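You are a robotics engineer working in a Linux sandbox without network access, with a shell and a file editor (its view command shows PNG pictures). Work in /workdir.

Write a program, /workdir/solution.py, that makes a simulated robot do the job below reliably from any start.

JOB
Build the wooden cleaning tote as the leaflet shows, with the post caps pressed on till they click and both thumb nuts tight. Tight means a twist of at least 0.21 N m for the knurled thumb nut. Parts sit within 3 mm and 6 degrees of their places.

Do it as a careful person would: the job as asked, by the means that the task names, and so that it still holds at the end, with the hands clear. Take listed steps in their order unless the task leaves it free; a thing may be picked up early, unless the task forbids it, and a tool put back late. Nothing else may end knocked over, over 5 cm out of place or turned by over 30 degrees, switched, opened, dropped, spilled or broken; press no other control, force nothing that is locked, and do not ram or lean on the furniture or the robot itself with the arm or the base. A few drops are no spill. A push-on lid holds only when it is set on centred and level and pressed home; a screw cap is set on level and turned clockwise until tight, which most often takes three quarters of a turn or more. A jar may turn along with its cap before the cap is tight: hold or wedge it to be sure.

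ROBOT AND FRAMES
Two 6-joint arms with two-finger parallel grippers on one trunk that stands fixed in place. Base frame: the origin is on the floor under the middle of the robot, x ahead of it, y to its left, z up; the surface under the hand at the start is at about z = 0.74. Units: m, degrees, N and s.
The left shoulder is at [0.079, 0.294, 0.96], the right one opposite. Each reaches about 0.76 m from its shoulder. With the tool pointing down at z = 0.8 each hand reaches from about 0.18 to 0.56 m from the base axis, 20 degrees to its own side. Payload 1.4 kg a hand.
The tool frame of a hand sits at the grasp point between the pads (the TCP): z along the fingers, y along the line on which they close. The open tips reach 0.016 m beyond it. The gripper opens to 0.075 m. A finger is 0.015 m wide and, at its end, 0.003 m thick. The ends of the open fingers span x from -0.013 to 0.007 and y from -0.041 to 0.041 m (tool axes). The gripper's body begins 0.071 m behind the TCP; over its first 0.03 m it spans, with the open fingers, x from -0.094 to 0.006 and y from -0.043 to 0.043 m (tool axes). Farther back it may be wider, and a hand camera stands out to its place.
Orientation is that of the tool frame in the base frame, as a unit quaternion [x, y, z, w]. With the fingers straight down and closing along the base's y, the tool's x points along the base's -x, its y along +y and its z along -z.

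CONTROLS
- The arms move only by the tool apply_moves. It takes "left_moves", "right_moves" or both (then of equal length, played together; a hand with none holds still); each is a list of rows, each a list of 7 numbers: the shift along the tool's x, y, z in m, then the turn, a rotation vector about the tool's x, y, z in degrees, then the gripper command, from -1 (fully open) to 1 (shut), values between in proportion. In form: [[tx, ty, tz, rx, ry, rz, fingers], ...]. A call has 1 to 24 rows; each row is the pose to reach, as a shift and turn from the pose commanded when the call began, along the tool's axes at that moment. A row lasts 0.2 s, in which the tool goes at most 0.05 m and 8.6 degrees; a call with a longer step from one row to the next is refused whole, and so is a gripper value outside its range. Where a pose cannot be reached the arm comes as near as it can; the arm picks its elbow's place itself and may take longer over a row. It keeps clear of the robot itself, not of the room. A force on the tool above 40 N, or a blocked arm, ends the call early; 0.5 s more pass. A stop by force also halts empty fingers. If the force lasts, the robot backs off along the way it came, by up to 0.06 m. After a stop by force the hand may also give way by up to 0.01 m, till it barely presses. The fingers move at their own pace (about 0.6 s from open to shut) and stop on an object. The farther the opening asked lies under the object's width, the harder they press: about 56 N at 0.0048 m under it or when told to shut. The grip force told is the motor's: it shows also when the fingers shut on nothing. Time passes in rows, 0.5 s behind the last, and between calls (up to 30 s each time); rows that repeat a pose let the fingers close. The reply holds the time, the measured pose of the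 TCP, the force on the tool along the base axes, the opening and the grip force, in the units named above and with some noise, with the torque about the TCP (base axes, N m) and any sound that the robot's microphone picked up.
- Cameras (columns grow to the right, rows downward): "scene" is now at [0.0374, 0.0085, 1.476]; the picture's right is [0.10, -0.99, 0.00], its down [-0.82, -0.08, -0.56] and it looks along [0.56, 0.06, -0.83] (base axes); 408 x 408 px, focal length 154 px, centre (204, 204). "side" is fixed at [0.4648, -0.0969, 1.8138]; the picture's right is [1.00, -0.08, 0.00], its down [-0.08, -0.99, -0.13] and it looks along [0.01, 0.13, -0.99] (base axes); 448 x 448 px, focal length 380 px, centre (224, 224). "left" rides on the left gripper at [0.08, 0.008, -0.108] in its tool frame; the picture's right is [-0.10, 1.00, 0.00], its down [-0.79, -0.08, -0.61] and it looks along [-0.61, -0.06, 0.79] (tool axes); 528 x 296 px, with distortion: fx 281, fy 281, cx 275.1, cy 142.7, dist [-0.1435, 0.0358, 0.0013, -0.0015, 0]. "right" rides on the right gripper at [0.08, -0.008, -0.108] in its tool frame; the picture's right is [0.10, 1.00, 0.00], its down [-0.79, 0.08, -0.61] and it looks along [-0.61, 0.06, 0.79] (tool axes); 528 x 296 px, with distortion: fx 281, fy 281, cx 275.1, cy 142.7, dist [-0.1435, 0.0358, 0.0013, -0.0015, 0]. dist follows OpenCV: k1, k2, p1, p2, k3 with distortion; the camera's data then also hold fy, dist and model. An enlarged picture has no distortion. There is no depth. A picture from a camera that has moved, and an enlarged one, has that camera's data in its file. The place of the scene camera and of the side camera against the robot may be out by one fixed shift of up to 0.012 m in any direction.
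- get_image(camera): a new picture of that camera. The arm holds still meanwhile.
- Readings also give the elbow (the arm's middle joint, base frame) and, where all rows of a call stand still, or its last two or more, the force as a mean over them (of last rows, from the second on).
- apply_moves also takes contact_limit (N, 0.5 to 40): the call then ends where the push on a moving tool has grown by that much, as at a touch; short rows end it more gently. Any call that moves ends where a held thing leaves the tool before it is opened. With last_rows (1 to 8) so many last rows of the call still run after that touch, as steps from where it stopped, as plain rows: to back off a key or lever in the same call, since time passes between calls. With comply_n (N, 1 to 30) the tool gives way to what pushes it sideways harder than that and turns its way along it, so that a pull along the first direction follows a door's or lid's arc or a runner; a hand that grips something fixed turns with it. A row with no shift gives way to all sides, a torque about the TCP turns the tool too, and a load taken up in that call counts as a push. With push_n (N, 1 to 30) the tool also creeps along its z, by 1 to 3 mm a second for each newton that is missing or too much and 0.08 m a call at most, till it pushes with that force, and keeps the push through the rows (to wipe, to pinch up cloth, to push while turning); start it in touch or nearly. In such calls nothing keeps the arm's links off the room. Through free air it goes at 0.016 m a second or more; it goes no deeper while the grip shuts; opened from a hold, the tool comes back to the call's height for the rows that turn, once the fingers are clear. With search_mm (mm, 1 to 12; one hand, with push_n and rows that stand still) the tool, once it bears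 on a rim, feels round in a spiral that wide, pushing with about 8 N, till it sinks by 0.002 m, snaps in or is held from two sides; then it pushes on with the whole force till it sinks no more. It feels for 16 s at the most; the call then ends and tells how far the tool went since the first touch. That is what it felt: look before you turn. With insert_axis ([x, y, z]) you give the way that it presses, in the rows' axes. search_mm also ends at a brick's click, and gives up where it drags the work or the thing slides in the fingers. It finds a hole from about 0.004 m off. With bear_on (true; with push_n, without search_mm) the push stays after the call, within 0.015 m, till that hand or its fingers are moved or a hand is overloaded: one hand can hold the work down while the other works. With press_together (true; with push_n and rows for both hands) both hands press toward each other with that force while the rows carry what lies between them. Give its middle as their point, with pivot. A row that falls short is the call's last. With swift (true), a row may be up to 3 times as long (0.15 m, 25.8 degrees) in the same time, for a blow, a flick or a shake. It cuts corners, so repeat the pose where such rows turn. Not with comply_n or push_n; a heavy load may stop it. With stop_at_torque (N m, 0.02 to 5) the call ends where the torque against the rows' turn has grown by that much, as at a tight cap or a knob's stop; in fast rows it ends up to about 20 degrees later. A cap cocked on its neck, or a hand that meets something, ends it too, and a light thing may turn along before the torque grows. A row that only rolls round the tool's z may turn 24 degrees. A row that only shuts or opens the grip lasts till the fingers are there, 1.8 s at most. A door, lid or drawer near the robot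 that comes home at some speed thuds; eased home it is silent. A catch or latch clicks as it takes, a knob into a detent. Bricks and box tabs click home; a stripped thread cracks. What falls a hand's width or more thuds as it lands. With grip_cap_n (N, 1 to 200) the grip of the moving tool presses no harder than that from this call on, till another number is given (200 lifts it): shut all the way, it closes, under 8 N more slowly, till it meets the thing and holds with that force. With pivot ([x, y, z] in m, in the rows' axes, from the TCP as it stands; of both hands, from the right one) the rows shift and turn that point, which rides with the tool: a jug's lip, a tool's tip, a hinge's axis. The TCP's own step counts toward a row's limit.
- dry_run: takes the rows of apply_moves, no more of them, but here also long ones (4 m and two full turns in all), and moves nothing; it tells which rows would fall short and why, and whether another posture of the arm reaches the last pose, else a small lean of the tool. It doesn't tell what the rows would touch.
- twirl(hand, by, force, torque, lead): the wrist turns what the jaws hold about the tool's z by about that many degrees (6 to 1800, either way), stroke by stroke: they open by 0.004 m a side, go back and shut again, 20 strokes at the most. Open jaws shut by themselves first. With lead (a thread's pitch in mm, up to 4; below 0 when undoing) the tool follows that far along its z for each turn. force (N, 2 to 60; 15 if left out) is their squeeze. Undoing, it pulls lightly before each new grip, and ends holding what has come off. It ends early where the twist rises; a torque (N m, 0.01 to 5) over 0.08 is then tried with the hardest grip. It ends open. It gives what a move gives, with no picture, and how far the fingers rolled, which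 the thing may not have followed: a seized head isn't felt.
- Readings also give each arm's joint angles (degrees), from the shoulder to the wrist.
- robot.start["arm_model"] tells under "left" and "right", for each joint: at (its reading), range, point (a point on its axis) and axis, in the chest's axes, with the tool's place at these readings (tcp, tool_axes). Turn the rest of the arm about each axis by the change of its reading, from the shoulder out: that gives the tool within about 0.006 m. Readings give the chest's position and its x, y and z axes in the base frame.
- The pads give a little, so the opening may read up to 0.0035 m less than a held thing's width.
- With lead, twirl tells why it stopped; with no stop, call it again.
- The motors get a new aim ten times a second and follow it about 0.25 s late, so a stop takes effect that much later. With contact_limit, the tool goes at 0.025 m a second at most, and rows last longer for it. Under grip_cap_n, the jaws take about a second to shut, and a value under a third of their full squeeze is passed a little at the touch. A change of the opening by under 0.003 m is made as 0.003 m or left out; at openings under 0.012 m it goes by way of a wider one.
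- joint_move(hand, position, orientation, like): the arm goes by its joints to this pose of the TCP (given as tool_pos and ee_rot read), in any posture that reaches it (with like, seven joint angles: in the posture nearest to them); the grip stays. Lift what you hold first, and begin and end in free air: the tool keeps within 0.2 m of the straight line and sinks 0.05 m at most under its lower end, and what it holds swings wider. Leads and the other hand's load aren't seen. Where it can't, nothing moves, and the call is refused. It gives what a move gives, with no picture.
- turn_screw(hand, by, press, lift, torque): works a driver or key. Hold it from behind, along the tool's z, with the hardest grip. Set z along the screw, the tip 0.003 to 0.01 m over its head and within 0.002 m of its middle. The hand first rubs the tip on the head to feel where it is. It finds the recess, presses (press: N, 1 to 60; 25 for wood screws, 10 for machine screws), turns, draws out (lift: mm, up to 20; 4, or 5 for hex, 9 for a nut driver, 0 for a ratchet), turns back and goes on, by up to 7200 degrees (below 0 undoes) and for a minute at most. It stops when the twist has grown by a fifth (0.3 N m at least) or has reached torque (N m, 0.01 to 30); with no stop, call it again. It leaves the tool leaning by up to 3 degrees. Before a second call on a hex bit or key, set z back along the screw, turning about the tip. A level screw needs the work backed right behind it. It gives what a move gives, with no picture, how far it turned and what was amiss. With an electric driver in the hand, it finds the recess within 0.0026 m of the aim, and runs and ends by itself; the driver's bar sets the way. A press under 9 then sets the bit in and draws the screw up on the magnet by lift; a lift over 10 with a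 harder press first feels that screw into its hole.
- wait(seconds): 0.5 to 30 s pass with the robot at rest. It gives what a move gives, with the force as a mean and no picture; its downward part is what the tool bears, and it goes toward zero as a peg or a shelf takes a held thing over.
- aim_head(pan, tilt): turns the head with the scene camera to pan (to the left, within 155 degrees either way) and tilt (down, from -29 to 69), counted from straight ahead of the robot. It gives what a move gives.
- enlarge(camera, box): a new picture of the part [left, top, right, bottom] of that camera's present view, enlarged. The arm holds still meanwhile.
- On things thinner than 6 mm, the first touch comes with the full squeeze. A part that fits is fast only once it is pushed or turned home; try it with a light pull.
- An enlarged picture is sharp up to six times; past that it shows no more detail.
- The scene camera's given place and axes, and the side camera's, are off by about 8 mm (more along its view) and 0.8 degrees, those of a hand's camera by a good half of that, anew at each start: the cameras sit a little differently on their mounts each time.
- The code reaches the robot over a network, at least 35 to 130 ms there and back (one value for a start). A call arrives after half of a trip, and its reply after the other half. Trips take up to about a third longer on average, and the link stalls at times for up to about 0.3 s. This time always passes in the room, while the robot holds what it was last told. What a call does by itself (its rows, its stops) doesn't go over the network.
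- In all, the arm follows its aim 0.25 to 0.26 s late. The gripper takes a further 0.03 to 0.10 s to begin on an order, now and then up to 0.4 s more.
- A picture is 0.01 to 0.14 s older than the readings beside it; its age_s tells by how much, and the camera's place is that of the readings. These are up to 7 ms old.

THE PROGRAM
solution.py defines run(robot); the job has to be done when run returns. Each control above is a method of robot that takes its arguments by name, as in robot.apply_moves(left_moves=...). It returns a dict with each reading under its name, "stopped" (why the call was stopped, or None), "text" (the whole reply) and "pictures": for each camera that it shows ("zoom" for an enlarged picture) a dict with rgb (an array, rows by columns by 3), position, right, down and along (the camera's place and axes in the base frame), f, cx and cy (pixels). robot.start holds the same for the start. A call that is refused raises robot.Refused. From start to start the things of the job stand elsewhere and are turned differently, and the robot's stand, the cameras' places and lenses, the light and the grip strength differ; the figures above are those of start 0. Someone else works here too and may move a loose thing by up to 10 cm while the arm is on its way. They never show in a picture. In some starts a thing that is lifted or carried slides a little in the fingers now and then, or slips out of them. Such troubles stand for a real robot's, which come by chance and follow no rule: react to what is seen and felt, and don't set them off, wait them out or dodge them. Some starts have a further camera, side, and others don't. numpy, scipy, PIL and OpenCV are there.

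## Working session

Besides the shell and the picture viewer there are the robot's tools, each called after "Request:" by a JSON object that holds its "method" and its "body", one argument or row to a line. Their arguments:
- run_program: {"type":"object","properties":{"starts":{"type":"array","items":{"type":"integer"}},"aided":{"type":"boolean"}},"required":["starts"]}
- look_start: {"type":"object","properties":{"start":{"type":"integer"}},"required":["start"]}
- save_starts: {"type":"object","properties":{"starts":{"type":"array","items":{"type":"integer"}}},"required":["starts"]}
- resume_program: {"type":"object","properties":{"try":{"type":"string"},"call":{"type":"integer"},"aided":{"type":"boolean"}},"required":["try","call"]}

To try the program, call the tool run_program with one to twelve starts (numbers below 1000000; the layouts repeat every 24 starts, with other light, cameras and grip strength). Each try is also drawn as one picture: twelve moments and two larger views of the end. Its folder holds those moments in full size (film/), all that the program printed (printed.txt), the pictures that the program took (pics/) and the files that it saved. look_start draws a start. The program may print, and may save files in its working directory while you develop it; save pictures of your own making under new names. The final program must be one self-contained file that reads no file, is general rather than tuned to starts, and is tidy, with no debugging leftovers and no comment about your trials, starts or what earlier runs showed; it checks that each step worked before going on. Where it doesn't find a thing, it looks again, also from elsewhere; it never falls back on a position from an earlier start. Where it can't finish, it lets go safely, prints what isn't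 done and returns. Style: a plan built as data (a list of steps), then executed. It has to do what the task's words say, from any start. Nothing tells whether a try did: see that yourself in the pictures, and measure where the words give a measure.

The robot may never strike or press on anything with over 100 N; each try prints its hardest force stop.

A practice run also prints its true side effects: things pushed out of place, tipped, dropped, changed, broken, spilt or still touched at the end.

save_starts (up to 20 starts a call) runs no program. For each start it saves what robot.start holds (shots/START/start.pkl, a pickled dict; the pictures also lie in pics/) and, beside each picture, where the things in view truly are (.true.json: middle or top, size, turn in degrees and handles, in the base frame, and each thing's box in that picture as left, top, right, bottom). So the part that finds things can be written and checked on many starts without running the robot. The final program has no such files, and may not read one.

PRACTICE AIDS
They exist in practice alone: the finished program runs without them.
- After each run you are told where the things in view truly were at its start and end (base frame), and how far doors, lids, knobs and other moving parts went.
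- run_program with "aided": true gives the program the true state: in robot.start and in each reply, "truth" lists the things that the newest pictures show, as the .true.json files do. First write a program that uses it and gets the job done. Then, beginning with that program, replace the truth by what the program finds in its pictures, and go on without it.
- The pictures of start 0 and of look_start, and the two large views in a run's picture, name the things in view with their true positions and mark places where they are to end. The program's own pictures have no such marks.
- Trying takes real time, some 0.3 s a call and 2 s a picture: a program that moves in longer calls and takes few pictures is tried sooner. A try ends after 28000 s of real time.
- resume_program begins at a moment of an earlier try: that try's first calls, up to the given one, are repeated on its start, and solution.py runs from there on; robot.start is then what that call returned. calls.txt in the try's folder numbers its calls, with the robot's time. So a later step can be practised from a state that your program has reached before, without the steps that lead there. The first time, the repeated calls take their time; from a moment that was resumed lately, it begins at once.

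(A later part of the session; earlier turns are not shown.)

```bash
cd /workdir && cat src/38_world.py src/40_space.py
```

```text
# ------------------------------------------------------------------- world

# A way to rest on the table: the pose, and the turn about the vertical after which it looks the same.
Rest = namedtuple("Rest", "T period")
Kind = namedtuple("Kind", "shape count colours rests")
ON_SIDE = turn("x", 90 * DEG)
KINDS = {
    "base": Kind(base_shape(), 1, ["wood"], [Rest(np.eye(4), np.pi)]),
    "leaflet": Kind(leaflet_shape(), 1, ["white"], [Rest(turn("y", 28 * DEG), 2 * np.pi)]),
    "rack": Kind(rack_shape(), 1, ["blue", "yellow", "brown"], [Rest(np.eye(4), np.pi)]),
    "bar": Kind(bar_shape(), 1, ["brown"], [Rest(shift(z=7 * MM), np.pi), Rest(shift(z=13 * MM) @ ON_SIDE, np.pi)]),
    "post": Kind(post_shape(), 4, ["wood"],
                 [Rest(shift(z=40 * MM), np.pi / 2), Rest(shift(z=12 * MM) @ ON_SIDE, np.pi)]),
    "nut": Kind(nut_shape(), 2, ["yellow"], [Rest(shift(z=7.5 * MM), 0), Rest(shift(z=14 * MM) @ ON_SIDE, np.pi)]),
    "cap": Kind(cap_shape(), 4, ["brown"], [Rest(shift(z=11 * MM), 0), Rest(shift(z=14 * MM) @ ON_SIDE, 2 * np.pi)]),
    "panel": Kind(panel_shape(), 7, ["white", "blue", "yellow"],
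                  [Rest(shift(z=37 * MM), np.pi), Rest(shift(z=2 * MM) @ ON_SIDE, np.pi)]),
}
GOOD_SCORE, NEW_SCORE, SURE_SCORE = 0.42, 0.58, 0.72


def resting_spread(T, mm, deg):
    """The covariance of a thing that may slide and turn on the table, in its own axes."""
    axes = adjoint(pose(rot=T[:3, :3].T))
    return axes @ spread((mm, mm, 0.2), (0.2, 0.2, deg)) @ axes.T


def footprint(thing):
    return apply(thing.world(), thing.shape.corners())[:, :2]


class Thing(Frame):
    """A part or a fixture.  Its parent is the table, the rack, the base or a tool; None while it is lost."""

    def __init__(self, belief, kind, shape):
        super().__init__(belief, None, np.eye(4), spread(0, 0))
        self.kind, self.shape = kind, shape
        self.colour, self.seat = None, None
        self.rest = KINDS[kind].rests[0] if kind in KINDS else None

    def known(self):
        return self.parent is not None and (not isinstance(self.parent, Thing) or self.parent.known())


class World:
    """What stands where, and the means to find that out from pictures."""

    def __init__(self):
        self.belief = Belief()
        self.floor = Frame(self.belief, None, np.eye(4), spread(0, 0))
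        self.table = Frame(self.belief, self.floor, shift(z=TABLE_Z), spread((0, 0, 3), 0))
        self.things = [Thing(self.belief, name, kind.shape) for name, kind in KINDS.items() for _ in range(kind.count)]
        self.things.append(Thing(self.belief, "stand", STAND))
        self.things[-1].parent = self.floor
        self.base, self.rack = self.all("base")[0], self.all("rack")[0]
        self.head = self.table_edges = None
        self.vacated = []
        for panel, seat in zip(self.all("panel"), RACK_SEATS):
            panel.seat = seat
            panel.attach(self.rack, panel.seat, spread((2, 0.7, 0.3), (1.5, 0.3, 1)))

    def all(self, kind):
        return [thing for thing in self.things if thing.kind == kind]

    def children(self, parent):
        return [thing for thing in self.things if thing.parent is parent]

    def fixture(self, seat):
        return self.all(seat.fixture)[0]

    def occupant(self, seat):
        return next((part for part in self.children(self.fixture(seat)) if part.seat is seat.T), None)

    def whole(self, thing):
        """The shape of a thing together with the parts that sit in it."""
        shape = Shape(thing.shape.core / MM)
        for part, T in [(thing, np.eye(4))] + [(child, child.seat) for child in self.children(thing)]:
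            shape.include(part.shape, T)
        return shape

    def screens(self, picture, but=()):
        back = inverse(picture.camera.world())
        return [(t.shape, back @ t.world()) for t in self.things if t.known() and t not in but]

    def set_down(self, thing, T, rest, mm, deg):
        """Notes that a thing rests on the table, at the place and heading of T."""
        thing.rest = rest
        T = planar(T) @ rest.T
        thing.attach(self.table, T, resting_spread(T, mm, deg if rest.period else 0.1))

    def squared(self, thing):
        """The pose in which to grip a thing.

        A panel that leans outwards jams in its slot and lifts the rack; so it is gripped leaning a little inwards.
        """
        if thing.parent is not self.rack:
            return thing.world()
        slot, lean = thing.seat[1, 3], turn("x", np.sign(thing.seat[1, 3]) * 1.2 * DEG)
        return (self.rack.world() @ shift(thing.T[0, 3], slot, 0.016) @ lean @ shift(z=thing.T[2, 3] - 0.016)
                @ turn("z", heading(thing.T) - wrap(heading(thing.T), np.pi)))

    def unseat(self, part):
        """Notes that a part is loose where it is."""
        part.attach(self.table, inverse(self.table.world()) @ part.world(), spread((1.5, 1.5, 2.5), 2))

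    def fit(self, picture, thing, whole=False, slack=0):
        T, cov, _ = self.belief.relative(thing, picture.camera)
        if whole:
            return Fit(picture, self.whole(thing), T, cov + slack, self.screens(picture, [thing] + self.children(thing)))
        return Fit(picture, thing.shape, T, cov + slack, self.screens(picture, [thing]))

    def judge(self, fit, match, thing):
        """Whether a match is the thing: it has the colour, and a panel has not climbed in the fingers."""
        colours = KINDS[thing.kind].colours
        if isinstance(thing.parent, Tool):
            likely = thing.kind != "panel" or (inverse(fit.T) @ match.T)[2, 3] < 4.5 * MM
        else:
            likely = bool(self.children(thing)) or fit.colour(match.T, colours) in colours + [None]
        return match.score > GOOD_SCORE and match.evidence > 12 and likely

    def observe(self, picture, thing, whole=False, slacks=()):
        """Corrects a thing from a picture: True if it is there, False if not, None if its place is hidden.

        While the fit is poor, it is tried with each of the slacks added to the thing's covariance.
        """
        best = None
        for slack in (0, *slacks):
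            fit = self.fit(picture, thing, whole, slack)
            if fit.visible(fit.T, 100)[2] < 60:
                return None
            match = fit.best()
            if match and self.judge(fit, match, thing) and fit.surprise(match) < 50:
                if best is None or match.evidence > 1.12 * best.evidence:
                    best, needed = match, slack
            if best and best.score > (0.85 if isinstance(thing.parent, Tool) else SURE_SCORE):
                break
        if best:
            thing.loosen(needed)
            self.belief.update(thing, picture.camera, best)
            if thing.parent in (self.table, self.rack):
                thing.colour = fit.colour(best.T, KINDS[thing.kind].colours) or thing.colour
        return best is not None

    def track(self, picture, thing):
        """Observes a thing on the table, allowing for a nudge; it counts as lost if its place is plainly empty."""
        length = np.ptp(footprint(thing), axis=0).max() / MM
        slacks = [resting_spread(thing.T, mm, 8 if thing.rest.period else 0) for mm in (7, max(7, length / 5))]
        seen = self.observe(picture, thing, True, slacks)
        if seen is False:
            if self.fit(picture, thing, True).share() < 0.5:
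                return None
            self.vacated.append((thing.kind, thing.world()[:2, 3]))
            thing.parent = None
        return seen

    def missing(self):
        return [thing for thing in self.things if thing.parent is None and thing.kind != "leaflet"]

    def seeds(self, picture, kind, height, cell):
        """Places on the table where the picture has the colours of a kind and no known thing explains them."""
        patches = cv2.connectedComponents(picture.painted(KINDS[kind].colours))[1][::3, ::3]
        u, patches = np.argwhere(patches)[:, ::-1] * 3.0, patches[patches > 0]
        if not len(u):
            return []
        camera, rays = inverse(self.table.world()) @ picture.camera.world(), picture.rays(u)
        fall = np.minimum(rays @ camera[2, :3], -1e-3)[:, None]
        places, below = (apply(camera, rays * (z - camera[2, 3]) / fall)[:, :2] for z in (height, 0))
        ok = self.on_table(places, -0.015) & (np.bincount(patches, self.on_table(below)) > 0.3 * np.bincount(patches))[patches]
        ok &= picture.shows(rays * -camera[2, 3] / fall, self.screens(picture), 2 * MM)
        _, index, counts = np.unique(np.floor(places[ok] / cell), axis=0, return_inverse=True, return_counts=True)
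        area = (3 * camera[2, 3] / picture.f) ** 2
        return [places[ok][index.ravel() == k].mean(0) for k in np.argsort(-counts)[:40]
                if counts[k] * area > 0.15 * min(cell, 0.04) ** 2]

    def believable(self, fit, match, thing):
        """Whether a match may be a lost thing; where one was missed before, it has to be a plain one."""
        core, place = apply(match.T, fit.shape.core), (fit.picture.camera.world() @ match.T)[:2, 3]
        doubt = any(kind == thing.kind and norm(place - old) < 0.04 for kind, old in self.vacated)
        taken = any((other.distance(apply(inverse(T), core)) < 4 * MM).any() for other, T in fit.others)
        return (match.score > (SURE_SCORE if doubt and not self.children(thing) else NEW_SCORE) and not taken
                and self.on_table(place, -0.02) and self.judge(fit, match, thing)
                and (not len(core) or fit.colour(match.T, ()) is not None))

    def find(self, picture, thing, rest):
        """Searches a whole picture for a lost thing that rests on the table in a given way."""
        size = thing.shape.ball()[1]
        cell, step = np.clip(size / 2.2, 0.016, 0.05), 15 * DEG if size > 0.06 else 30 * DEG
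        period, before = 100 * DEG if thing.kind == "leaflet" else rest.period or step, thing.T
        yaws = heading(before) + np.arange(-period / 2, period / 2, step)
        shape, screens, tried = self.whole(thing), self.screens(picture), []
        for seed, yaw in itertools.product(self.seeds(picture, thing.kind, rest.T[2, 3], cell), yaws):
            self.set_down(thing, shift(*seed) @ turn("z", yaw), rest, 0.6 * cell / MM, 0.4 * step / DEG)
            fit = Fit(picture, shape, *self.belief.relative(thing, picture.camera)[:2], screens)
            twists, score = fit.search(150)
            tried += [(score, fit, twist, fit.T @ from_twist(twist)) for twist in twists[:1]]
        found, done = [], np.zeros((0, 8, 3))
        for _, fit, twist, T in sorted(tried, key=lambda t: -t[0]):
            corners = apply(T, shape.corners())
            if len(done) < 16 and (norm(done - corners).max(1) > 4 * MM).all():
                done, match = np.vstack([done, [corners]]), fit.best([twist])
                found += [match] if match and self.believable(fit, match, thing) else []
        thing.parent, thing.T = None, before
        if found:
            match = max(found, key=lambda match: match.evidence * match.score)
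            self.set_down(thing, picture.camera.world() @ match.T @ inverse(rest.T), rest, 30, 10)
            self.observe(picture, thing, True) or self.belief.update(thing, picture.camera, match)
        return bool(found)

    def find_lost(self, picture):
        for way in (0, 1):
            for name, kind in KINDS.items():
                for thing in self.all(name):
                    if thing.parent is None and way < len(kind.rests) and not self.find(picture, thing, kind.rests[way]):
                        break

    def map_table(self, picture):
        """Notes the outline of the grey table top."""
        grid = np.stack(np.meshgrid(np.arange(0.25, 0.6, 2 * MM), np.arange(-0.7, 0.7, 2 * MM), TABLE_Z), -1)[:, :, 0]
        u = picture.project(apply(inverse(picture.camera.world()), grid))
        light, hues = sample(picture.rgb, u).mean(2), sample(picture.hues(), u)
        grey = (np.abs(hues) < (0.13, 0.06)).all(2) & (u > 0).all(2) & (u < picture.size).all(2)
        grey &= light > 0.6 * np.median(light[grey])
        _, labels, sizes, _ = cv2.connectedComponentsWithStats(cv2.morphologyEx(np.uint8(grey), cv2.MORPH_OPEN,
                                                                                np.ones((9, 9))))
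        top = grid[labels == 1 + sizes[1:, cv2.CC_STAT_AREA].argmax()]
        self.table_edges = ConvexHull(top[:, :2]).equations

    def on_table(self, places, margin=0.0):
        """Whether places (x, y) lie over the table; for its nearest and farthest strip, the next seen part decides."""
        x, y = places[..., 0], places[..., 1]
        seen = np.stack([np.clip(x, 0.26 + max(margin, 0), 0.56), y, np.ones_like(y)], -1)
        return ((seen @ self.table_edges.T).max(-1) < -margin) & (x > 0.15) & (x < 0.8)


def stitch(tiles):
    """One picture out of enlarged parts of the same view."""
    f = tiles[0]["f"]
    spans = np.array([[(-t["cx"], -t["cy"]), np.subtract(t["rgb"].shape[1::-1], (t["cx"], t["cy"]))] for t in tiles])
    spans = spans * f / np.array([t["f"] for t in tiles])[:, None, None]
    corner, size = spans[:, 0].min(0), tuple((spans[:, 1].max(0) - spans[:, 0].min(0)).astype(int))
    total, weight = np.zeros((*size[::-1], 3), np.float32), np.full((*size[::-1], 1), 1e-6, np.float32)
    for tile, span in zip(tiles, spans):
        scale = f / tile["f"]
        warp = np.c_[np.eye(2) * scale, span[0] - corner + (scale - 1) / 2]
        share = np.outer(*(np.bartlett(n) + 1e-3 for n in tile["rgb"].shape[:2])).astype(np.float32)
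        share = cv2.warpAffine(share, warp, size)[..., None]
        total += share * cv2.warpAffine(tile["rgb"], warp, size, flags=cv2.INTER_CUBIC, borderMode=cv2.BORDER_REPLICATE)
        weight += share
    return {**tiles[0], "rgb": total / weight, "cx": -corner[0], "cy": -corner[1]}


# -------------------------------------------------------------- free space

def balls(radius, *points):
    return np.array([(*p, radius) for p in points], float)


FINGER_BALLS = np.vstack([
    balls(1.5, (5.5, 1.5, 14.5), (-2, 1.5, 13.5), (-8, 1.5, 7.5), (-14, 1.5, 1)),
    balls(2.5, (4.5, 2.5, 6), (-3, 2.5, 3)),
    balls(3.5, (3.5, 3.5, -3), (-7, 3.5, -5), (-18, 3.5, -7)),
    balls(5, (2, 5, -15), (-11, 5, -16), (-25, 5, -17)),
    balls(8, (0, 8, -30), (-17, 8, -30), (-34, 8, -30)),
    balls(11, (0, 11, -47), (-22, 11, -47), (-46, 11, -47), (8, 11, -60), (-18, 11, -66), (-42, 11, -66),
          (-66, 11, -72), (-86, 11, -74))])
HAND_BALLS = np.vstack([
    balls(15, *itertools.product((-81, -56, -32, -7), (-30, 0, 30), (-86,))),
    balls(40, (-44, 0, -125), (-44, 0, -166)),
    balls(10, (12, 0, -124), (30, 0, -124), (48, 0, -123), (66, 0, -123))])
WRIST_BALLS = balls(38, (-45, 0, 74)) * MM
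FOREARM_BALLS = balls(45, (0, 0, 0), (-60, 0, 70), (-60, 0, 130), (-60, 0, 190), (-60, 0, 245)) * MM


def filling(shape, T):
    """Balls that fill the box around a small part at pose T."""
    low, high = shape.bounds()
    radius = (high - low).min() / 2
    axes = [np.linspace(a + radius, b - radius, 1 + round((b - a - 2 * radius) / 0.016)) for a, b in zip(low, high)]
    centres = apply(T, np.array(list(itertools.product(*axes))))
    return np.c_[centres, np.full(len(centres), radius * 1.1)]


class Space:
    """The room that an arm has with a given opening and load, among the known things but those named."""

    FAR = 0.04

    def __init__(self, world, tool, gap, load=None, but=()):
        self.tool, self.side, self.table_z = tool, tool.side, world.table.world()[2, 3]
        self.obstacles = [(thing.shape, thing.world()) for thing in world.things
                          if thing.known() and thing is not load and thing not in but]
        if not world.base.known():
            self.obstacles.append((UNSEEN, np.eye(4)))
        fingers = [np.c_[points, FINGER_BALLS[:, 3]] for points in finger_points(FINGER_BALLS[:, :3], gap)]
        hand = np.vstack([*fingers, HAND_BALLS, balls(21, (88, 8 * SIDES[self.side], -119))]) * MM
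        carried = filling(load.shape, load.T) if load else np.zeros((0, 4))
        self.parts = ((6, np.vstack([carried, hand])), (3, WRIST_BALLS), (2, FOREARM_BALLS))
        self.radii = np.concatenate([part[:, 3] for _, part in self.parts])
        self.may_touch = (self.radii < 4 * MM) | (np.arange(len(self.radii)) < len(carried))

    def centres(self, q):
        frames = chain(self.side, q)
        return np.concatenate([apply(frames[k], part[:, :3]) for k, part in self.parts], -2)

    def room(self, q):
        """For each posture the least distance to anything (negative out of reach) and the height over the table."""
        read = self.tool.as_read(q)
        ok = ((read > JOINT_LOW - 8 * DEG) & (read < JOINT_HIGH + 2 * DEG)).all(-1)
        room, height = np.full(ok.shape, -1.0), np.zeros(ok.shape)
        centres = self.centres(q[ok])
        radii = np.broadcast_to(self.radii, centres.shape[:2])
        heights = centres[..., 2] - radii - self.table_z
        gaps = np.where(self.may_touch & (heights > 0), self.FAR, np.minimum(heights, self.FAR))
        for shape, T, points in [(*thing, centres) for thing in self.obstacles] + [(BODY, np.eye(4), self.centres(read[ok]))]:
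            corners = apply(T, shape.corners())
            near = heights + self.table_z < corners[:, 2].max() + self.FAR
            near[near] = (np.abs(points[near] - corners.mean(0)) - radii[near][:, None]
                          < np.ptp(corners, axis=0) / 2 + self.FAR).all(1)
            if near.any():
                gaps[near] = np.minimum(gaps[near], shape.distance(apply(inverse(T), points[near])) - radii[near])
        room[ok], height[ok] = gaps.min(1), heights.min(1)
        return room, height

    def reach(self, T, heights=(0,)):
        """The strain of holding the tool at poses T, each raised by each of the heights."""
        return np.max([strain(self.tool.as_read(backward(self.side, raised(T, h)))) for h in heights], 0)

    def effort(self, T, heights=(0,), wanted=0.015):
        """The same, plus a cost for having less room than wanted; infinite where the arm does not fit."""
        cost = self.reach(T, heights)
        ok = np.isfinite(cost)
        if ok.any():
            room = self.room(backward(self.side, np.array([raised(T[ok], h) for h in heights])))[0].min(0)
            cost[ok] += np.where(room > wanted / 10, 3 * np.maximum(1 - room / wanted, 0) ** 2, np.inf)
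        return cost

    def route(self, start, goal, wanted=0.03):
        """Four postures from start to goal; the way between them keeps the wanted distance wherever it can."""
        ends = np.array([start, goal])
        (end_room, end_height), end_places = self.room(ends), forward(self.side, ends)[:, :3, 3]
        least = min(wanted / 2.5, end_room.min() - 1.5 * MM)

        def costs(routes):
            t = np.linspace(0, 1, count)[:, None]
            q = routes[:, :-1, None] * (1 - t) + routes[:, 1:, None] * t
            places = forward(self.side, q)[..., :3, 3]
            steps = norm(np.diff(places, axis=2)) + 0.05 * norm(np.diff(q, axis=2))
            room, height = (value[..., 1:] for value in self.room(q))
            needed = (end_room - 3 * MM + 0.2 * norm(places[..., 1:, None, :] - end_places)).min(-1)
            lack = np.maximum(np.minimum(needed, 0.9 * wanted) - room, 0).max((1, 2))
            burden = 30 * np.maximum(1 - room / wanted, 0) ** 2 + 10 * np.maximum(1 - height / 0.11, 0) ** 2
            burden = (steps * burden).sum((1, 2))
            blocked = ((room < least) | (height < min(0, end_height.min() - MM))).any((1, 2))
            return np.c_[steps.sum((1, 2)) + burden + 300 * lack + 1000 * blocked, burden, lack]

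        best = start + np.outer(np.linspace(0, 1, 4), goal - start)
        count = int(np.clip(norm(goal - start) / (5 * DEG), 8, 22))
        lowest, burden, lack = costs(best[None])[0]
        for k, scale in enumerate((1, 0.6, 0.3, 0.6) * 6):
            if lowest < 1000 and lack < k * 0.3 * MM + 1e-6 and (burden < 0.15 or k >= 4):
                break
            routes = np.repeat(best[None], 16, 0)
            routes[:, 1:3] += RANDOM.normal((0, -6, -4, 0, 0, 0), (12, 12, 12, 12, 4, 12), (16, 2, 6)) * DEG * scale
            routes[:, 1:3] = np.clip(routes[:, 1:3], JOINT_LOW + JOINT_SPARE, JOINT_HIGH - JOINT_SPARE)
            found = costs(routes)
            if found[:, 0].min() < lowest:
                best, (lowest, burden, lack) = routes[found[:, 0].argmin()], found[found[:, 0].argmin()]
        if lowest >= 1000:
            raise Trouble("there is no free way for the arm")
        return best
```

```bash
cd /workdir && cat src/50_arm.py
```

```text
# --------------------------------------------------------------------- arm

FULL_GAP = 0.075
PARKED = np.array([85, -3, 108, 75, 0, 0]) * DEG
FAST, STEADY, GENTLE = 0.15, 0.06, 0.025


class Arm:
    """Moves one arm and takes its pictures.  Poses are true ones unless they are called read or commanded."""

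    def __init__(self, robot, world, side):
        self.robot, self.world, self.side = robot, world, side
        self.reply = robot.start
        self.command = self.read()
        self.opening = self.gap()
        self.parked = self.snapped = False
        self.tool = Tool(world.belief, side, backward(side, self.command))
        self.mount = inverse(self.command) @ camera_pose(robot.start["pictures"][side])
        self.camera = Camera(world.belief, self.tool, self.mount, spread((3, 3, 5.5), 0.3))

    def read(self):
        turned = Rotation.from_quat(self.reply[self.side + "_ee_rot"]).as_matrix()
        return pose(self.reply[self.side + "_tool_pos"], turned)

    def gap(self):
        return self.reply[self.side + "_finger_gap"]

    def twist(self):
        """The torque about the vertical that resists a clockwise turn."""
        return self.reply[self.side + "_torque"][2]

    def load(self):
        return next(iter(self.world.children(self.tool)), None)

    def holds(self, width):
        return self.opening == 0 and abs(self.gap() - width) < min(4 * MM, 0.6 * width)

    def space(self, gap=None, but=()):
        return Space(self.world, self.tool, self.gap() if gap is None else gap, self.load(), but)

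    def aim(self, T):
        """What is read when the tool truly is at T."""
        q = backward(self.side, T)
        if not np.isfinite(q).all():
            raise OutOfReach("a place is out of reach")
        return forward(self.side, self.tool.as_read(q))

    def note(self, reply):
        self.reply, self.parked = reply, False
        self.snapped |= any(line.startswith("heard") and ("snap" in line or "click" in line)
                            for line in reply["text"].splitlines())
        q = backward(self.side, self.read())
        if np.isfinite(q).all():
            self.tool.moved(q)

    def send(self, commands, torque=None):
        """Plays a row for each commanded pose, and more rows where a step is too long for one.

        With a torque, the rows end where the twist has grown by that much; the result tells whether they did.
        """
        fingers = float(np.clip(1 - 2 * self.opening / FULL_GAP, -1, 1))
        options, poses = {"stop_at_torque": torque} if torque else {}, []
        for A, B in zip([self.command, *commands], commands):
            step = to_twist(inverse(A) @ B)
            count = 1 + int(max(norm(step[:3]) / 0.04, norm(step[3:]) / (7.6 * DEG)))
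            poses += [between(A, B, (k + 1) / count) for k in range(count)]
        for first in range(0, len(poses), 24):
            batch = poses[first:first + 24]
            twists = [to_twist(inverse(self.command) @ T) for T in batch]
            rows = [[*map(float, v[:3]), *map(float, v[3:] / DEG), fingers] for v in twists]
            self.note(self.robot.apply_moves(**{self.side + "_moves": rows}, **options))
            stop, short = self.reply["stopped"], "out of reach" in self.reply["text"]
            self.command = self.read() if stop or short else batch[-1]
            if stop and torque and "torque" in stop:
                return True
            if stop:
                raise (Trouble if "left the tool" in stop else Blocked)("the arm was " + stop)
            if short:
                raise OutOfReach("the arm is at the end of its reach")
        return False

    def follow(self, commands, speed):
        """Leads the command through some poses, at one speed in m/s or one for each, starting and ending gently."""
        commands = [self.command, *commands]
        legs = np.array([to_twist(inverse(A) @ B) for A, B in zip(commands, commands[1:])])
        lengths = np.maximum(norm(legs[:, :3]), 0.25 * norm(legs[:, 3:])) + 1e-9
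        marks = np.r_[0, np.cumsum(lengths / speed)]
        count = int(np.ceil(marks[-1] / 0.2)) + 2 * (lengths.sum() > 0.02)
        pace = np.minimum(np.minimum(np.arange(count) + 1, count - np.arange(count)), 3)
        places = np.interp(np.cumsum(pace) / pace.sum() * marks[-1], marks, np.arange(len(marks)))
        self.send([between(commands[k], commands[k + 1], t - k) for t in places for k in [min(int(t), len(legs) - 1)]])

    def keep_up(self, most):
        """Takes the push off and gives up if the hand trails its command by more than friction explains."""
        if norm(self.command[:3, 3] - self.read()[:3, 3] - 3 * MM * UP) > most:
            self.follow([self.read()], STEADY)
            raise Trouble("something holds the hand back")

    def swing(self, q):
        """Goes round all that is known to a posture, the slower the less room there is."""
        space = self.space(max(self.gap(), self.opening))
        route = space.route(self.tool.true(self.tool.q), q)
        postures = np.linspace(route[:-1], route[1:], 11, axis=1)[:, 1:].reshape(-1, 6)
        self.command = self.read()
        self.follow(forward(self.side, self.tool.as_read(postures)), np.clip(4.5 * space.room(postures)[0], STEADY, FAST))
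        self.keep_up(0.03)

    def travel(self, T):
        self.swing(self.tool.true(backward(self.side, self.aim(T))))

    def park(self):
        if not self.parked:
            self.swing(PARKED * (SIDES[self.side], 1, 1, 1, 1, 1))
            self.parked = True

    def glide(self, T, speed=STEADY):
        """Goes straight to T, by as much as the tool is away from it."""
        start = self.tool.world()
        self.command = self.read()
        self.follow([self.aim(between(start, T, share)) for share in (0.25, 0.5, 0.75, 1)], speed)

    def rise(self, height, speed=STEADY):
        """Goes straight up, as far as the arm reaches and no nearer to anything overhead."""
        poses, space = raised(self.tool.world(), np.linspace(0, height, 12)), self.space()
        room = space.room(backward(self.side, poses))[0]
        blocked = np.isinf(space.reach(poses)) | ((room < 4 * MM) & (room < np.maximum.accumulate(room) - 4 * MM))
        with suppress(OutOfReach):
            self.glide(poses[blocked[1:].argmax() if blocked[1:].any() else -1], speed)

    def miss(self, T, points):
        """How far points that ride with the tool are from where they would be with the tool at T."""
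        return apply(self.tool.world(), points) - apply(T, points)

    def settle(self, T, points, across, height, tries=6):
        """Works against sag and friction until the points are within the given distances of their places."""
        for _ in range(tries):
            miss = self.miss(T, points)
            if norm(miss[:, :2]).max() < across and np.abs(miss[:, 2]).max() < height:
                return True
            with suppress(OutOfReach):
                self.send([self.command @ from_twist(0.75 * to_twist(inverse(self.read()) @ self.aim(T)))])
            self.keep_up(0.022)
        return False

    def grip(self, opening):
        self.opening = opening
        self.send([self.command])

    def snap(self, box=None):
        if box is None:
            data = self.robot.get_image(camera=self.side)["pictures"][self.side]
        else:
            data = self.robot.enlarge(camera=self.side, box=[int(v) for v in box])["pictures"]["zoom"]
        self.tool.moved(backward(self.side, camera_pose(data) @ inverse(self.mount)))
        return Picture(data, self.camera)

    def look(self, around=None, radius=0.0):
        """A picture with the hand masked out, enlarged around a point if one is given."""
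        box = None
        if around is not None:
            lens = self.robot.start["pictures"][self.side]
            point = apply(inverse(self.camera.world()), around)
            size = np.array(lens["rgb"].shape[1::-1])
            half = size * np.clip(lens["f"] * radius / point[2] / size[1], 0.1, 0.5)
            middle = np.clip(point[:2] / point[2] * lens["f"] + (lens["cx"], lens["cy"]), half, size - half)
            box = np.r_[middle - half, middle + half]
        picture = self.snap(box)
        tips = np.vstack([FINGER_BACK[:3], FINGER_FRONT[:4]])
        roots = np.vstack([FINGER_BACK[2:], FINGER_FRONT[3:], FINGER_ROOT, [(7, 0, -13)]])
        body = np.array([(x, y, z) for x, z in ((-60, -25), (-40, -100)) for y in (-100, 100)])
        for points in finger_points(tips, self.gap()) + finger_points(roots, self.gap()) + [body]:
            picture.cover(apply(inverse(self.camera.T), points * MM))
        return picture

    def find_fingers(self):
        """Learns where the camera sits on the hand."""
        for opening, box in ((0.008, (140, 80, 410, 230)), (0.037, (140, 80, 410, 230)), (FULL_GAP, None)):
            self.grip(opening)
            picture = self.snap(box)
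            match = Fit(picture, fingers_shape(self.gap()), *self.world.belief.relative(self.tool, self.camera)[:2]).best()
            if match and match.score > 0.6:
                self.world.belief.update(self.tool, self.camera, match)
```

```bash
cd /workdir && cat src/60_choose.py
```

```text
# ----------------------------------------------------------------- choices

def hold(tilt, pad, lowest):
    """The tool's pose on a part: a point (x, z) of the pads on the part's axis, the fingertips at a height."""
    T = pointing(np.zeros(3), 0, tilt * DEG) @ shift(-pad[0] * MM, 0, -pad[1] * MM)
    tips = apply(T, np.array([(7, 0, 16), (-4, 0, 15)]) * MM)
    return raised(T, lowest * MM - tips[:, 2].min())


def turns(count):
    return turn("z", np.arange(count) * 2 * np.pi / count)


def tilt_cost(holds):
    return (np.arccos(np.clip(-holds[:, 2, 2], -1, 1)) / (30 * DEG)) ** 2


class Handling:
    """How a kind of part is taken and put in.  Sizes are given in mm.

    The first `exact` holds serve for assembly, the rest for moving it about.  Entry is the height
    over its seat at which it meets its opening, release the greatest at which it may be let go.
    """

    def __init__(self, width, opening, lift, entry, release, symmetry, two_sided, holds, exact):
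        self.width, self.opening, self.lift, self.entry, self.release = np.array(
            [width, opening, lift, entry, release]) * MM
        self.turns = turns(symmetry)
        self.alike = np.concatenate([self.turns, self.turns @ turn("x", np.pi)]) if two_sided else self.turns
        self.holds, self.exact = np.array(holds), exact


TILTS = (0, 15, -15, 30, -28, 42)
# Tilts, and places along a panel from which the hand's camera still sees its lower corner.
PANEL_HOLDS = ((0, -8), (15, -16), (30, -25), (-15, 0), (-30, 0))
HANDLING = {
    "post": Handling(24, 46, 50, 87, 8, 4, True, [hold(t, (-3, 2), 12) for t in (0, 15, 30, -15)]
                     + [hold(t, (1, 9), 16) for t in (45, 60, -30, -45)], 4),
    "panel": Handling(4, 24, 85, 75, 52, 2, False,
                      [shift(x * MM) @ hold(t, (-3, 2), 13) for t, x in PANEL_HOLDS], 5),
    "cap": Handling(28, 50, 45, 7, 7, 24, False, [hold(t, (0, 9), -8) for t in TILTS], 2),
    "nut": Handling(28, 50, 45, 9.5, 8, 24, False, [hold(t, (0, 9), -3) for t in TILTS], 2),
    "bar": Handling(26, 48, 45, 25, 8, 2, True,
                    [shift(x) @ hold(t, (0, 9), -4.5) for x in (0, -0.04, 0.04, -0.06) for t in TILTS], 3),
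}
PILLAR_OPENING, RAIL_OPENING = 0.04, 0.029
STROKE_STEP, SHORTEST_STROKE = 7.5 * DEG, 6
DEAD_END = 12
# Turns of the tool about its pads, for parts that it cannot meet squarely; they turn along as the fingers shut.
SKEWS = np.array([shift(z=9 * MM) @ turn("x", a * DEG) @ turn("z", b * DEG) @ shift(z=-9 * MM)
                  for a in (0, -13, 13) for b in (0, -13, 13)])

# A place for a part in the frame of a fixture; ways_in are alternative lists of offsets that lead to above it.
Seat = namedtuple("Seat", "name kind colour T ways_in fixture", defaults=([[np.eye(4)]], "base"))
# A way to carry a part: its grasp (the tool in the part's frame) and the hold that this amounts to.
Carry = namedtuple("Carry", "cost arm thing grasp hold")
NO_CARRY = Carry(np.inf, None, None, None, None)
# A way to move a fixture: its grasp, the poses that it passes, and the loose parts in its way.
Haul = namedtuple("Haul", "cost arm grasp path blockers")


def outline(shape, T):
    """Points round the area that a shape covers, seen from above; T may be a stack of poses."""
    (x0, y0, _), (x1, y1, _) = shape.bounds()
    corners = np.array([(x0, y0, 0), (x1, y0, 0), (x1, y1, 0), (x0, y1, 0)])
    return apply(T, np.linspace(corners, np.roll(corners, -1, 0), 8, endpoint=False).reshape(-1, 3))[..., :2]


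class Ground:
    """A map of the distance to the nearest of some convex areas, and to the table's edge if that is given."""

    CORNER, CELL = np.array([0.0, -0.8]), 2 * MM

    def __init__(self, areas, table_edges=None):
        free = np.ones((800, 450), np.uint8)
        if table_edges is not None:
            places = np.stack(np.meshgrid(np.arange(450), np.arange(800)), -1) * self.CELL + self.CORNER
            free[(places @ table_edges[:, :2].T + table_edges[:, 2]).max(-1) > 0.02] = 0
        for points in areas:
            cv2.fillConvexPoly(free, cv2.convexHull(self.cells(points.reshape(-1, 2))), 0)
        self.distances = cv2.distanceTransform(free, cv2.DIST_L2, 5) * self.CELL

    def cells(self, points):
        return np.round((points - self.CORNER) / self.CELL).astype(np.int32)

    def clearance(self, points):
        """The least distance over the last but one axis of the points."""
        cells = np.clip(self.cells(points), 0, (449, 799))
        return self.distances[cells[..., 1], cells[..., 0]].min(-1)


def grid(xs, ys, yaws):
    """Poses on the table, by place and heading."""
    x, y = np.meshgrid(xs, ys)
    return shift(x.reshape(-1, 1), y.reshape(-1, 1)) @ turn("z", np.asarray(yaws))


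class Planner:
    """Chooses arms, grasps and places by the effort that they take.

    Areas in `reserved` are kept free, and grasps in `setbacks` have failed before.
    """

    def __init__(self, world, arms):
        self.world, self.arms = world, arms
        self.reserved, self.setbacks = [], []

    @contextmanager
    def keeping_free(self, area):
        self.reserved.append(area)
        try:
            yield
        finally:
            self.reserved.pop()

    def qualms(self, side, T):
        """A cost for each earlier failure of an arm at about these tool poses."""
        return sum(1.5 * (norm(T[..., :3, 3] - U[:3, 3]) < 0.012) * ((T * U)[..., :3, :3].sum((-1, -2)) > 2.85)
                   for failed, U in self.setbacks if failed == side)

    def loose(self, kind=None, colour=None):
        """The known parts that are still to be put in; one whose colour has not been seen may have any."""
        return [t for t in self.world.things if t.kind in HANDLING and t.known() and t.parent is not self.world.base
                and kind in (None, t.kind) and (colour is None or t.colour in (None, colour))]

    def strewn(self):
        return [part for part in self.loose() if part.parent is self.world.table]

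    def picks(self, arm, thing, skews=SKEWS[:1], where=None, but=(), extra=()):
        """For each hold the least effort of taking a part, and the grasp for that.

        The part may be thought elsewhere, some things away, and extra (shape, pose) obstacles there.
        """
        way, where = HANDLING[thing.kind], self.world.squared(thing) if where is None else where
        T = where @ way.alike[:, None] @ way.holds[:, None, None] @ skews
        square = np.broadcast_to((np.abs(T[..., :1, 2, 1]) < 0.12) & (T[..., :1, 2, 2] < -0.4), T.shape[:3])
        tips = apply(T, np.vstack(finger_points(FINGER_BACK[1:2], way.opening)) * MM)[..., 2].min(-1)
        T = raised(T, np.maximum(self.world.table.world()[2, 3] + 2.2 * MM - tips, 0))
        space = Space(self.world, arm.tool, way.opening, but=[thing, *but])
        space.obstacles += extra
        cost = np.full(square.shape, np.inf)
        cost[square] = space.effort(T[square], np.array([0, 0.2, 0.5, 1]) * way.lift)
        cost = (cost + self.qualms(arm.side, T) + 12 * norm(skews[:, :3, :3] - np.eye(3)).sum(1)).reshape(len(T), -1)
        best = T.reshape(len(T), -1, 4, 4)[np.arange(len(T)), cost.argmin(1)]
        return cost.min(1) + tilt_cost(way.holds) + 15 * np.abs(way.holds[:, 0, 3]), inverse(where) @ best

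    def easiest_pick(self, part, **supposing):
        options = [Carry(cost, arm, part, grasp, None) for arm in self.arms
                   for cost, grasp in zip(*self.picks(arm, part, SKEWS, **supposing))]
        return min(options, key=lambda carry: carry.cost)

    def hemmed_in(self, seats):
        """The parts that would be hard to get at beside the finished tote."""
        base, parts = self.world.base, self.strewn()
        tote = [(KINDS[seat.kind].shape, base.world() @ seat.T) for seat in seats]
        near = [part for part in parts if norm(part.world()[:2, 3] - base.world()[:2, 3]) < 0.33]
        return [part for part in near if self.easiest_pick(part, but=parts, extra=tote).cost
                > 0.7 + self.easiest_pick(part, but=[*parts, base, *self.world.children(base)]).cost]

    def hindrance(self, part):
        """The thing that has to make way for a part to be taken, and the area that the hand needs."""
        base, place = self.world.base, part.world()[:2, 3]
        near = sorted((t for t in self.strewn() if t is not part and norm(t.world()[:2, 3] - place) < 0.2),
                      key=lambda t: norm(t.world()[:2, 3] - place))
        tote = [base, *self.world.children(base)]
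        for groups in ([[t] for t in near], [near, tote], [near + tote]):
            options = [(self.easiest_pick(part, but=group), group[0]) for group in groups if group]
            carry, thing = min(options, key=lambda option: option[0].cost, default=(NO_CARRY, None))
            if np.isfinite(carry.cost):
                space = carry.arm.space(HANDLING[part.kind].opening)
                centres = space.centres(backward(carry.arm.side, part.world() @ carry.grasp))
                return thing, centres[centres[:, 2] < TABLE_Z + 0.2, :2]
        raise Trouble(f"a {part.kind} is out of reach")

    def placings(self, arm, seat, holds, part=None):
        """For each hold the least effort of putting a part in its seat, and the turn in the seat for that."""
        way = HANDLING[seat.kind]
        place, grasps = self.world.fixture(seat).world() @ seat.T, way.turns[None] @ holds[:, None]
        space, top = Space(self.world, arm.tool, way.width + 0.016, but=[part]), way.entry + 0.025
        cost = np.maximum(space.effort(place @ grasps, np.linspace(way.release, top, 4), 0.012),
                          np.min([space.reach(place @ offsets[0] @ grasps, [top]) for offsets in seat.ways_in], 0) / 2)
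        cost += np.minimum(space.effort(place @ grasps, [8 * MM], 0.012), 1)
        return cost.min(1), way.turns[cost.argmin(1)]

    def seat_costs(self, arm, seat):
        way = HANDLING[seat.kind]
        return np.r_[self.placings(arm, seat, way.holds[:way.exact])[0], np.full(len(way.holds) - way.exact, np.inf)]

    def carry(self, seat, parts):
        """The easiest way to bring one of some parts straight to a seat."""
        found = [NO_CARRY]
        for arm in self.arms:
            placing = self.seat_costs(arm, seat)
            for thing in parts if np.isfinite(placing).any() else ():
                picking, grasps = self.picks(arm, thing)
                k = np.argmin(picking + placing)
                found.append(Carry(picking[k] + placing[k], arm, thing, grasps[k], HANDLING[seat.kind].holds[k]))
        return min(found, key=lambda carry: carry.cost)

    def spots(self, thing):
        """Free poses on the table for a part, by place and by twelve headings, and a cost for their lack of room."""
        others = [footprint(t) for t in self.world.things if t.known() and t is not thing and t.kind != "stand"
                  and not isinstance(t.parent, Tool)]
        ground = Ground(others + self.reserved, self.world.table_edges)
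        T = grid(np.arange(0.27, 0.59, 0.02), np.arange(-0.56, 0.57, 0.025), np.arange(12) * 30 * DEG)
        room = ground.clearance(outline(thing.shape, T))
        cost = np.where(room > 0.022, 2 * np.maximum(1 - room / 0.06, 0) ** 2, np.inf)
        some = np.isfinite(cost).any(1)
        return self.world.table.world() @ T[some] @ KINDS[thing.kind].rests[0].T, cost[some]

    def ferry(self, thing, seat=None, held=None):
        """A way to set a part upright on a free spot from which it can go on to a seat, and that spot."""
        way = HANDLING[thing.kind]
        spots, spot_costs = self.spots(thing)
        onward, later, options = np.full(spot_costs.shape, np.inf), {}, []
        for arm in self.arms:
            space = arm.space(way.opening, [thing])
            reach = np.array([space.reach(spots @ T, (0, way.lift)) for T in way.holds])
            later[arm] = self.seat_costs(arm, seat) if seat else np.where(np.arange(len(reach)) < way.exact, 0, np.inf)
            onward = np.minimum(onward, (reach + (later[arm] + tilt_cost(way.holds))[:, None, None]).min(0))
            if held is None:
                options += [(Carry(cost, arm, thing, grasp, T), costs) for cost, grasp, T, costs
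                            in zip(*self.picks(arm, thing, SKEWS), way.holds, reach) if np.isfinite(cost)]
            elif held is arm:
                T = inverse(thing.T)
                options.append((Carry(0, arm, thing, T, T), space.reach(spots @ T, (0, way.lift))))
        step = max(1, 12 // len(way.turns))
        onward = np.minimum(np.min([np.roll(onward, k, 1) for k in range(0, 12, step)], 0), DEAD_END)
        spot_costs = spot_costs + 2 * norm(spots[..., :2, 3] - thing.world()[:2, 3])
        guesses = np.array([carry.cost + costs + spot_costs + onward for carry, costs in options] + [spot_costs + np.inf])
        best, best_spot = NO_CARRY, None
        for _ in range(40):
            k, *at = np.unravel_index(guesses.argmin(), guesses.shape)
            if guesses.min() >= best.cost - 0.2:
                break
            carry, spot = options[k][0], spots[tuple(at)]
            space = Space(self.world, carry.arm.tool, way.opening, but=[thing])
            setting = space.effort((spot @ carry.hold)[None], (0, way.lift / 2, way.lift))[0]
            going_on = min(DEAD_END, *((self.picks(arm, thing, where=spot)[0] + later[arm]).min() for arm in self.arms))
            cost = carry.cost + spot_costs[tuple(at)] + setting + going_on
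            if cost < best.cost:
                best, best_spot = carry._replace(cost=cost), spot
            around = norm(spots[:, 0, :2, 3] - spot[:2, 3]) < 0.04
            guesses[:, around] += min(max(going_on - onward[tuple(at)], 0), 1)
            guesses[k, around, at[1]] += 1
        return best, best_spot

    def supply(self, seat, parts):
        """The easiest way to get one of some parts to a seat: a carry, and a spot if it goes by way of one."""
        options = [(self.carry(seat, parts), None)]
        if options[0][0].cost > 2 and seat.kind != "panel":
            options += [self.ferry(part, seat) for part in parts]
        return min(options, key=lambda option: option[0].cost + 0.8 * (option[1] is not None))

    def haul(self, fixture, goal, grasps, opening, handle=None):
        """The easiest way to move the base or the rack along the table to a goal."""
        world, start = self.world, fixture.world()
        path = np.array([between(start, goal, share) for share in np.linspace(0, 1, 9)])
        fixed = [t for t in world.things if t.known() and t.kind in ("base", "rack", "leaflet") and t is not fixture]
        swept = outline(fixture.shape, path)
        room = Ground([footprint(t) for t in fixed]).clearance(swept)
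        if room.min() < min(0.02, room[0] - 3 * MM, room[-1] - 3 * MM) or room[1:].min() <= 0:
            return Haul(np.inf, None, None, path, [])
        lane = Ground([swept[k:k + 2] for k in range(8)])
        blockers = [t for t in self.strewn() if lane.clearance(footprint(t)) < 0.018]
        found = []
        for arm in self.arms:
            space = arm.space(opening, [handle])
            cost = np.max([space.reach(T @ grasps, (0, 0.04)) for T in path[::2]], 0) + tilt_cost(grasps)
            cost += self.qualms(arm.side, start @ grasps)
            easy = np.argsort(cost)[:12]
            cost = cost[easy] + space.effort(start @ grasps[easy], (0, 0.02, 0.04, 0.06), 0.01)
            found.append(Haul(cost.min() / 2 + 1.5 * len(blockers), arm, grasps[easy[cost.argmin()]], path, blockers))
        return min(found, key=lambda haul: haul.cost)

    def best_haul(self, fixture, goals, costs, *how):
        """Tries the goals from the cheapest on, while a better sum may still come."""
        best = Haul(np.inf, None, None, None, [])
        for k in np.argsort(costs)[:150]:
            if costs[k] >= best.cost:
                break
            haul = self.haul(fixture, goals[k], *how)
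            if haul.cost + costs[k] < best.cost:
                best = haul._replace(cost=haul.cost + costs[k])
        if best.arm is None:
            raise Trouble(f"there is no way to move the {fixture.kind}")
        return best

    def reach_costs(self, arm, kind, poses, heights):
        """The least strain of holding a part at each of some poses, in any hold that serves for assembly."""
        way, space = HANDLING[kind], arm.space()
        holds = way.holds[:way.exact]
        return np.min([space.reach(poses[:, None] @ way.turns[::1 + len(way.turns) // 20] @ T, heights).min(1) + cost
                       for T, cost in zip(holds, tilt_cost(holds))], 0)

    def work_costs(self, poses, seats):
        """How hard it is to fill the seats with the base at each of some poses."""
        total = np.zeros(len(poses))
        for seat in reversed(seats):
            ok, way, costs = np.isfinite(total), HANDLING[seat.kind], []
            parts = np.array([t.world() for t in self.loose(seat.kind, seat.colour)]).reshape(-1, 4, 4)
            for arm in self.arms:
                away = np.isinf(self.reach_costs(arm, seat.kind, parts, (0,))).mean() if len(parts) else 0
                fetching = (np.inf if away > 0.8 else 8 * away) if seat.kind == "panel" else away
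                costs.append(fetching + self.reach_costs(arm, seat.kind, poses[ok] @ seat.T, (0, way.entry + 0.03)))
            total[ok] += np.min(costs, 0)
        return total

    def base_haul(self, seats):
        """How to bring the base to where the arms can work on it; None if it stands well."""
        world, start = self.world, self.world.base.world()
        goals = world.table.world() @ grid(np.arange(0.32, 0.5, 0.015), np.arange(-0.22, 0.23, 0.02),
                                           heading(start) + np.arange(-90, 91, 15) * DEG).reshape(-1, 4, 4)
        fixed = [footprint(t) for t in world.things if t.known() and t.kind in ("rack", "leaflet")]
        room = Ground(fixed + self.reserved, world.table_edges).clearance(outline(world.base.shape, goals))
        goals, room = goals[room > 0.022], room[room > 0.022]
        costs = self.work_costs(goals, seats) + 3 * np.maximum(1 - room / 0.05, 0) ** 2
        costs += 3 * norm(goals[:, :2, 3] - start[:2, 3]) + 0.5 * np.abs(wrap(heading(goals) - heading(start)))
        grasps = np.concatenate([shift(x * MM, y * MM) @ turns(12) @ hold(tilt, (-3, 2), 124)
                                 for x, y in MIDDLES for tilt in (0, 15, 30, 45, 60)])
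        haul = self.best_haul(world.base, goals, costs, grasps, PILLAR_OPENING)
        in_the_way = Ground(self.reserved[1:]).clearance(outline(world.base.shape, start)) < 0.015
        return haul if in_the_way or haul.cost + 1 < self.work_costs(start[None], seats)[0] else None

    def rack_haul(self):
        """How to move the rack by one of its panels; None if all of them are within reach."""
        rack, way = self.world.rack, HANDLING["panel"]
        panels, start = self.world.children(rack), rack.world()
        moves = grid(np.arange(-0.2, 0.06, 0.0125), np.arange(-0.08, 0.081, 0.02), np.arange(-10, 11, 10) * DEG)
        goals = (shift(*start[:3, 3]) @ moves @ pose(rot=start[:3, :3])).reshape(-1, 4, 4)
        goals = np.concatenate([start[None], goals])
        costs = np.min([np.max([self.reach_costs(arm, "panel", goals @ panel.seat, (0, way.lift + 0.01))
                                for panel in panels], 0) for arm in self.arms], 0)
        nearest = np.min([(goals @ panel.seat)[:, 0, 3] for panel in panels], 0)
        costs += 150 * np.maximum(0.238 - nearest, 0)
        if costs[0] < 2:
            return None, None
        room = Ground([], self.world.table_edges).clearance(np.clip(outline(rack.shape, goals), (0.27, -1), (0.58, 1)))
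        costs = np.where(room > 0.015, costs + 12 * norm(goals[:, :2, 3] - start[:2, 3]), np.inf)
        costs += 3 * np.abs(wrap(heading(goals) - heading(start)))
        handle = min(panels, key=lambda panel: abs(panel.world()[0, 3] - 0.29))
        grasps = (handle.T @ way.turns[:, None] @ way.holds).reshape(-1, 4, 4)
        return self.best_haul(rack, goals, costs, grasps, way.opening, handle), handle

    def rack_return(self, home):
        """How to push the empty rack back to where it stood, by a pair of its rails."""
        steps = np.arange(-2, 3) * 0.0125
        moves = grid(steps, steps, np.arange(-8, 9, 8) * DEG).reshape(-1, 4, 4)
        costs = 100 * norm(moves[:, :2, 3]) + 3 * np.abs(heading(moves))
        goals = shift(*home[:3, 3]) @ moves @ pose(rot=home[:3, :3])
        grasps = np.concatenate([shift(0, y * MM) @ turns(2) @ hold(tilt, (0, 9), 15)
                                 for y in RACK_SLOTS for tilt in TILTS[:5]])
        return self.best_haul(self.world.rack, goals, costs, grasps, RAIL_OPENING)

    def stroke(self, arm, seat, hold):
        """The longest run of clockwise turns about a nut's seat that an arm can make with a hold."""
        base, way, offsets = self.world.base, HANDLING["nut"], turns(round(2 * np.pi / STROKE_STEP))[::-1]
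        T = base.world() @ seat.T @ offsets @ hold
        space = Space(self.world, arm.tool, way.opening, but=[base, arm.load(), *self.world.children(base)])
        easy, open_above = space.effort(T, (0, way.entry)) < 1.5, space.effort(T, [way.entry + 0.025]) < 3
        spans = [np.roll(easy, -k).argmin() * open_above[k] for k in range(len(T))]
        return np.roll(offsets, -np.argmax(spans), 0)[:max(spans)]

    def views(self, arm, point):
        """Tool poses from which the hand's camera sees a point, with their effort."""
        T = np.concatenate([pointing(point, np.arange(24) * 15 * DEG, tilt * DEG)
                            @ shift(distance * np.sin(angle) - 0.08, 0, 0.108 - distance * np.cos(angle))
                            for tilt in (-20, 0, 15, 30) for distance in (0.27, 0.34) for angle in (0.35, 0.55)])
        cost = arm.space(FULL_GAP).effort(T, wanted=0.06) + 20 * np.maximum(TABLE_Z + 0.16 - T[:, 2, 3], 0)
        eyes = (T @ arm.mount)[:, :3, 3]
        cost[[STAND.hides(point[None], eye, 0.01)[0] for eye in eyes]] = np.inf
        return T[cost < 2.5], cost[cost < 2.5]
```

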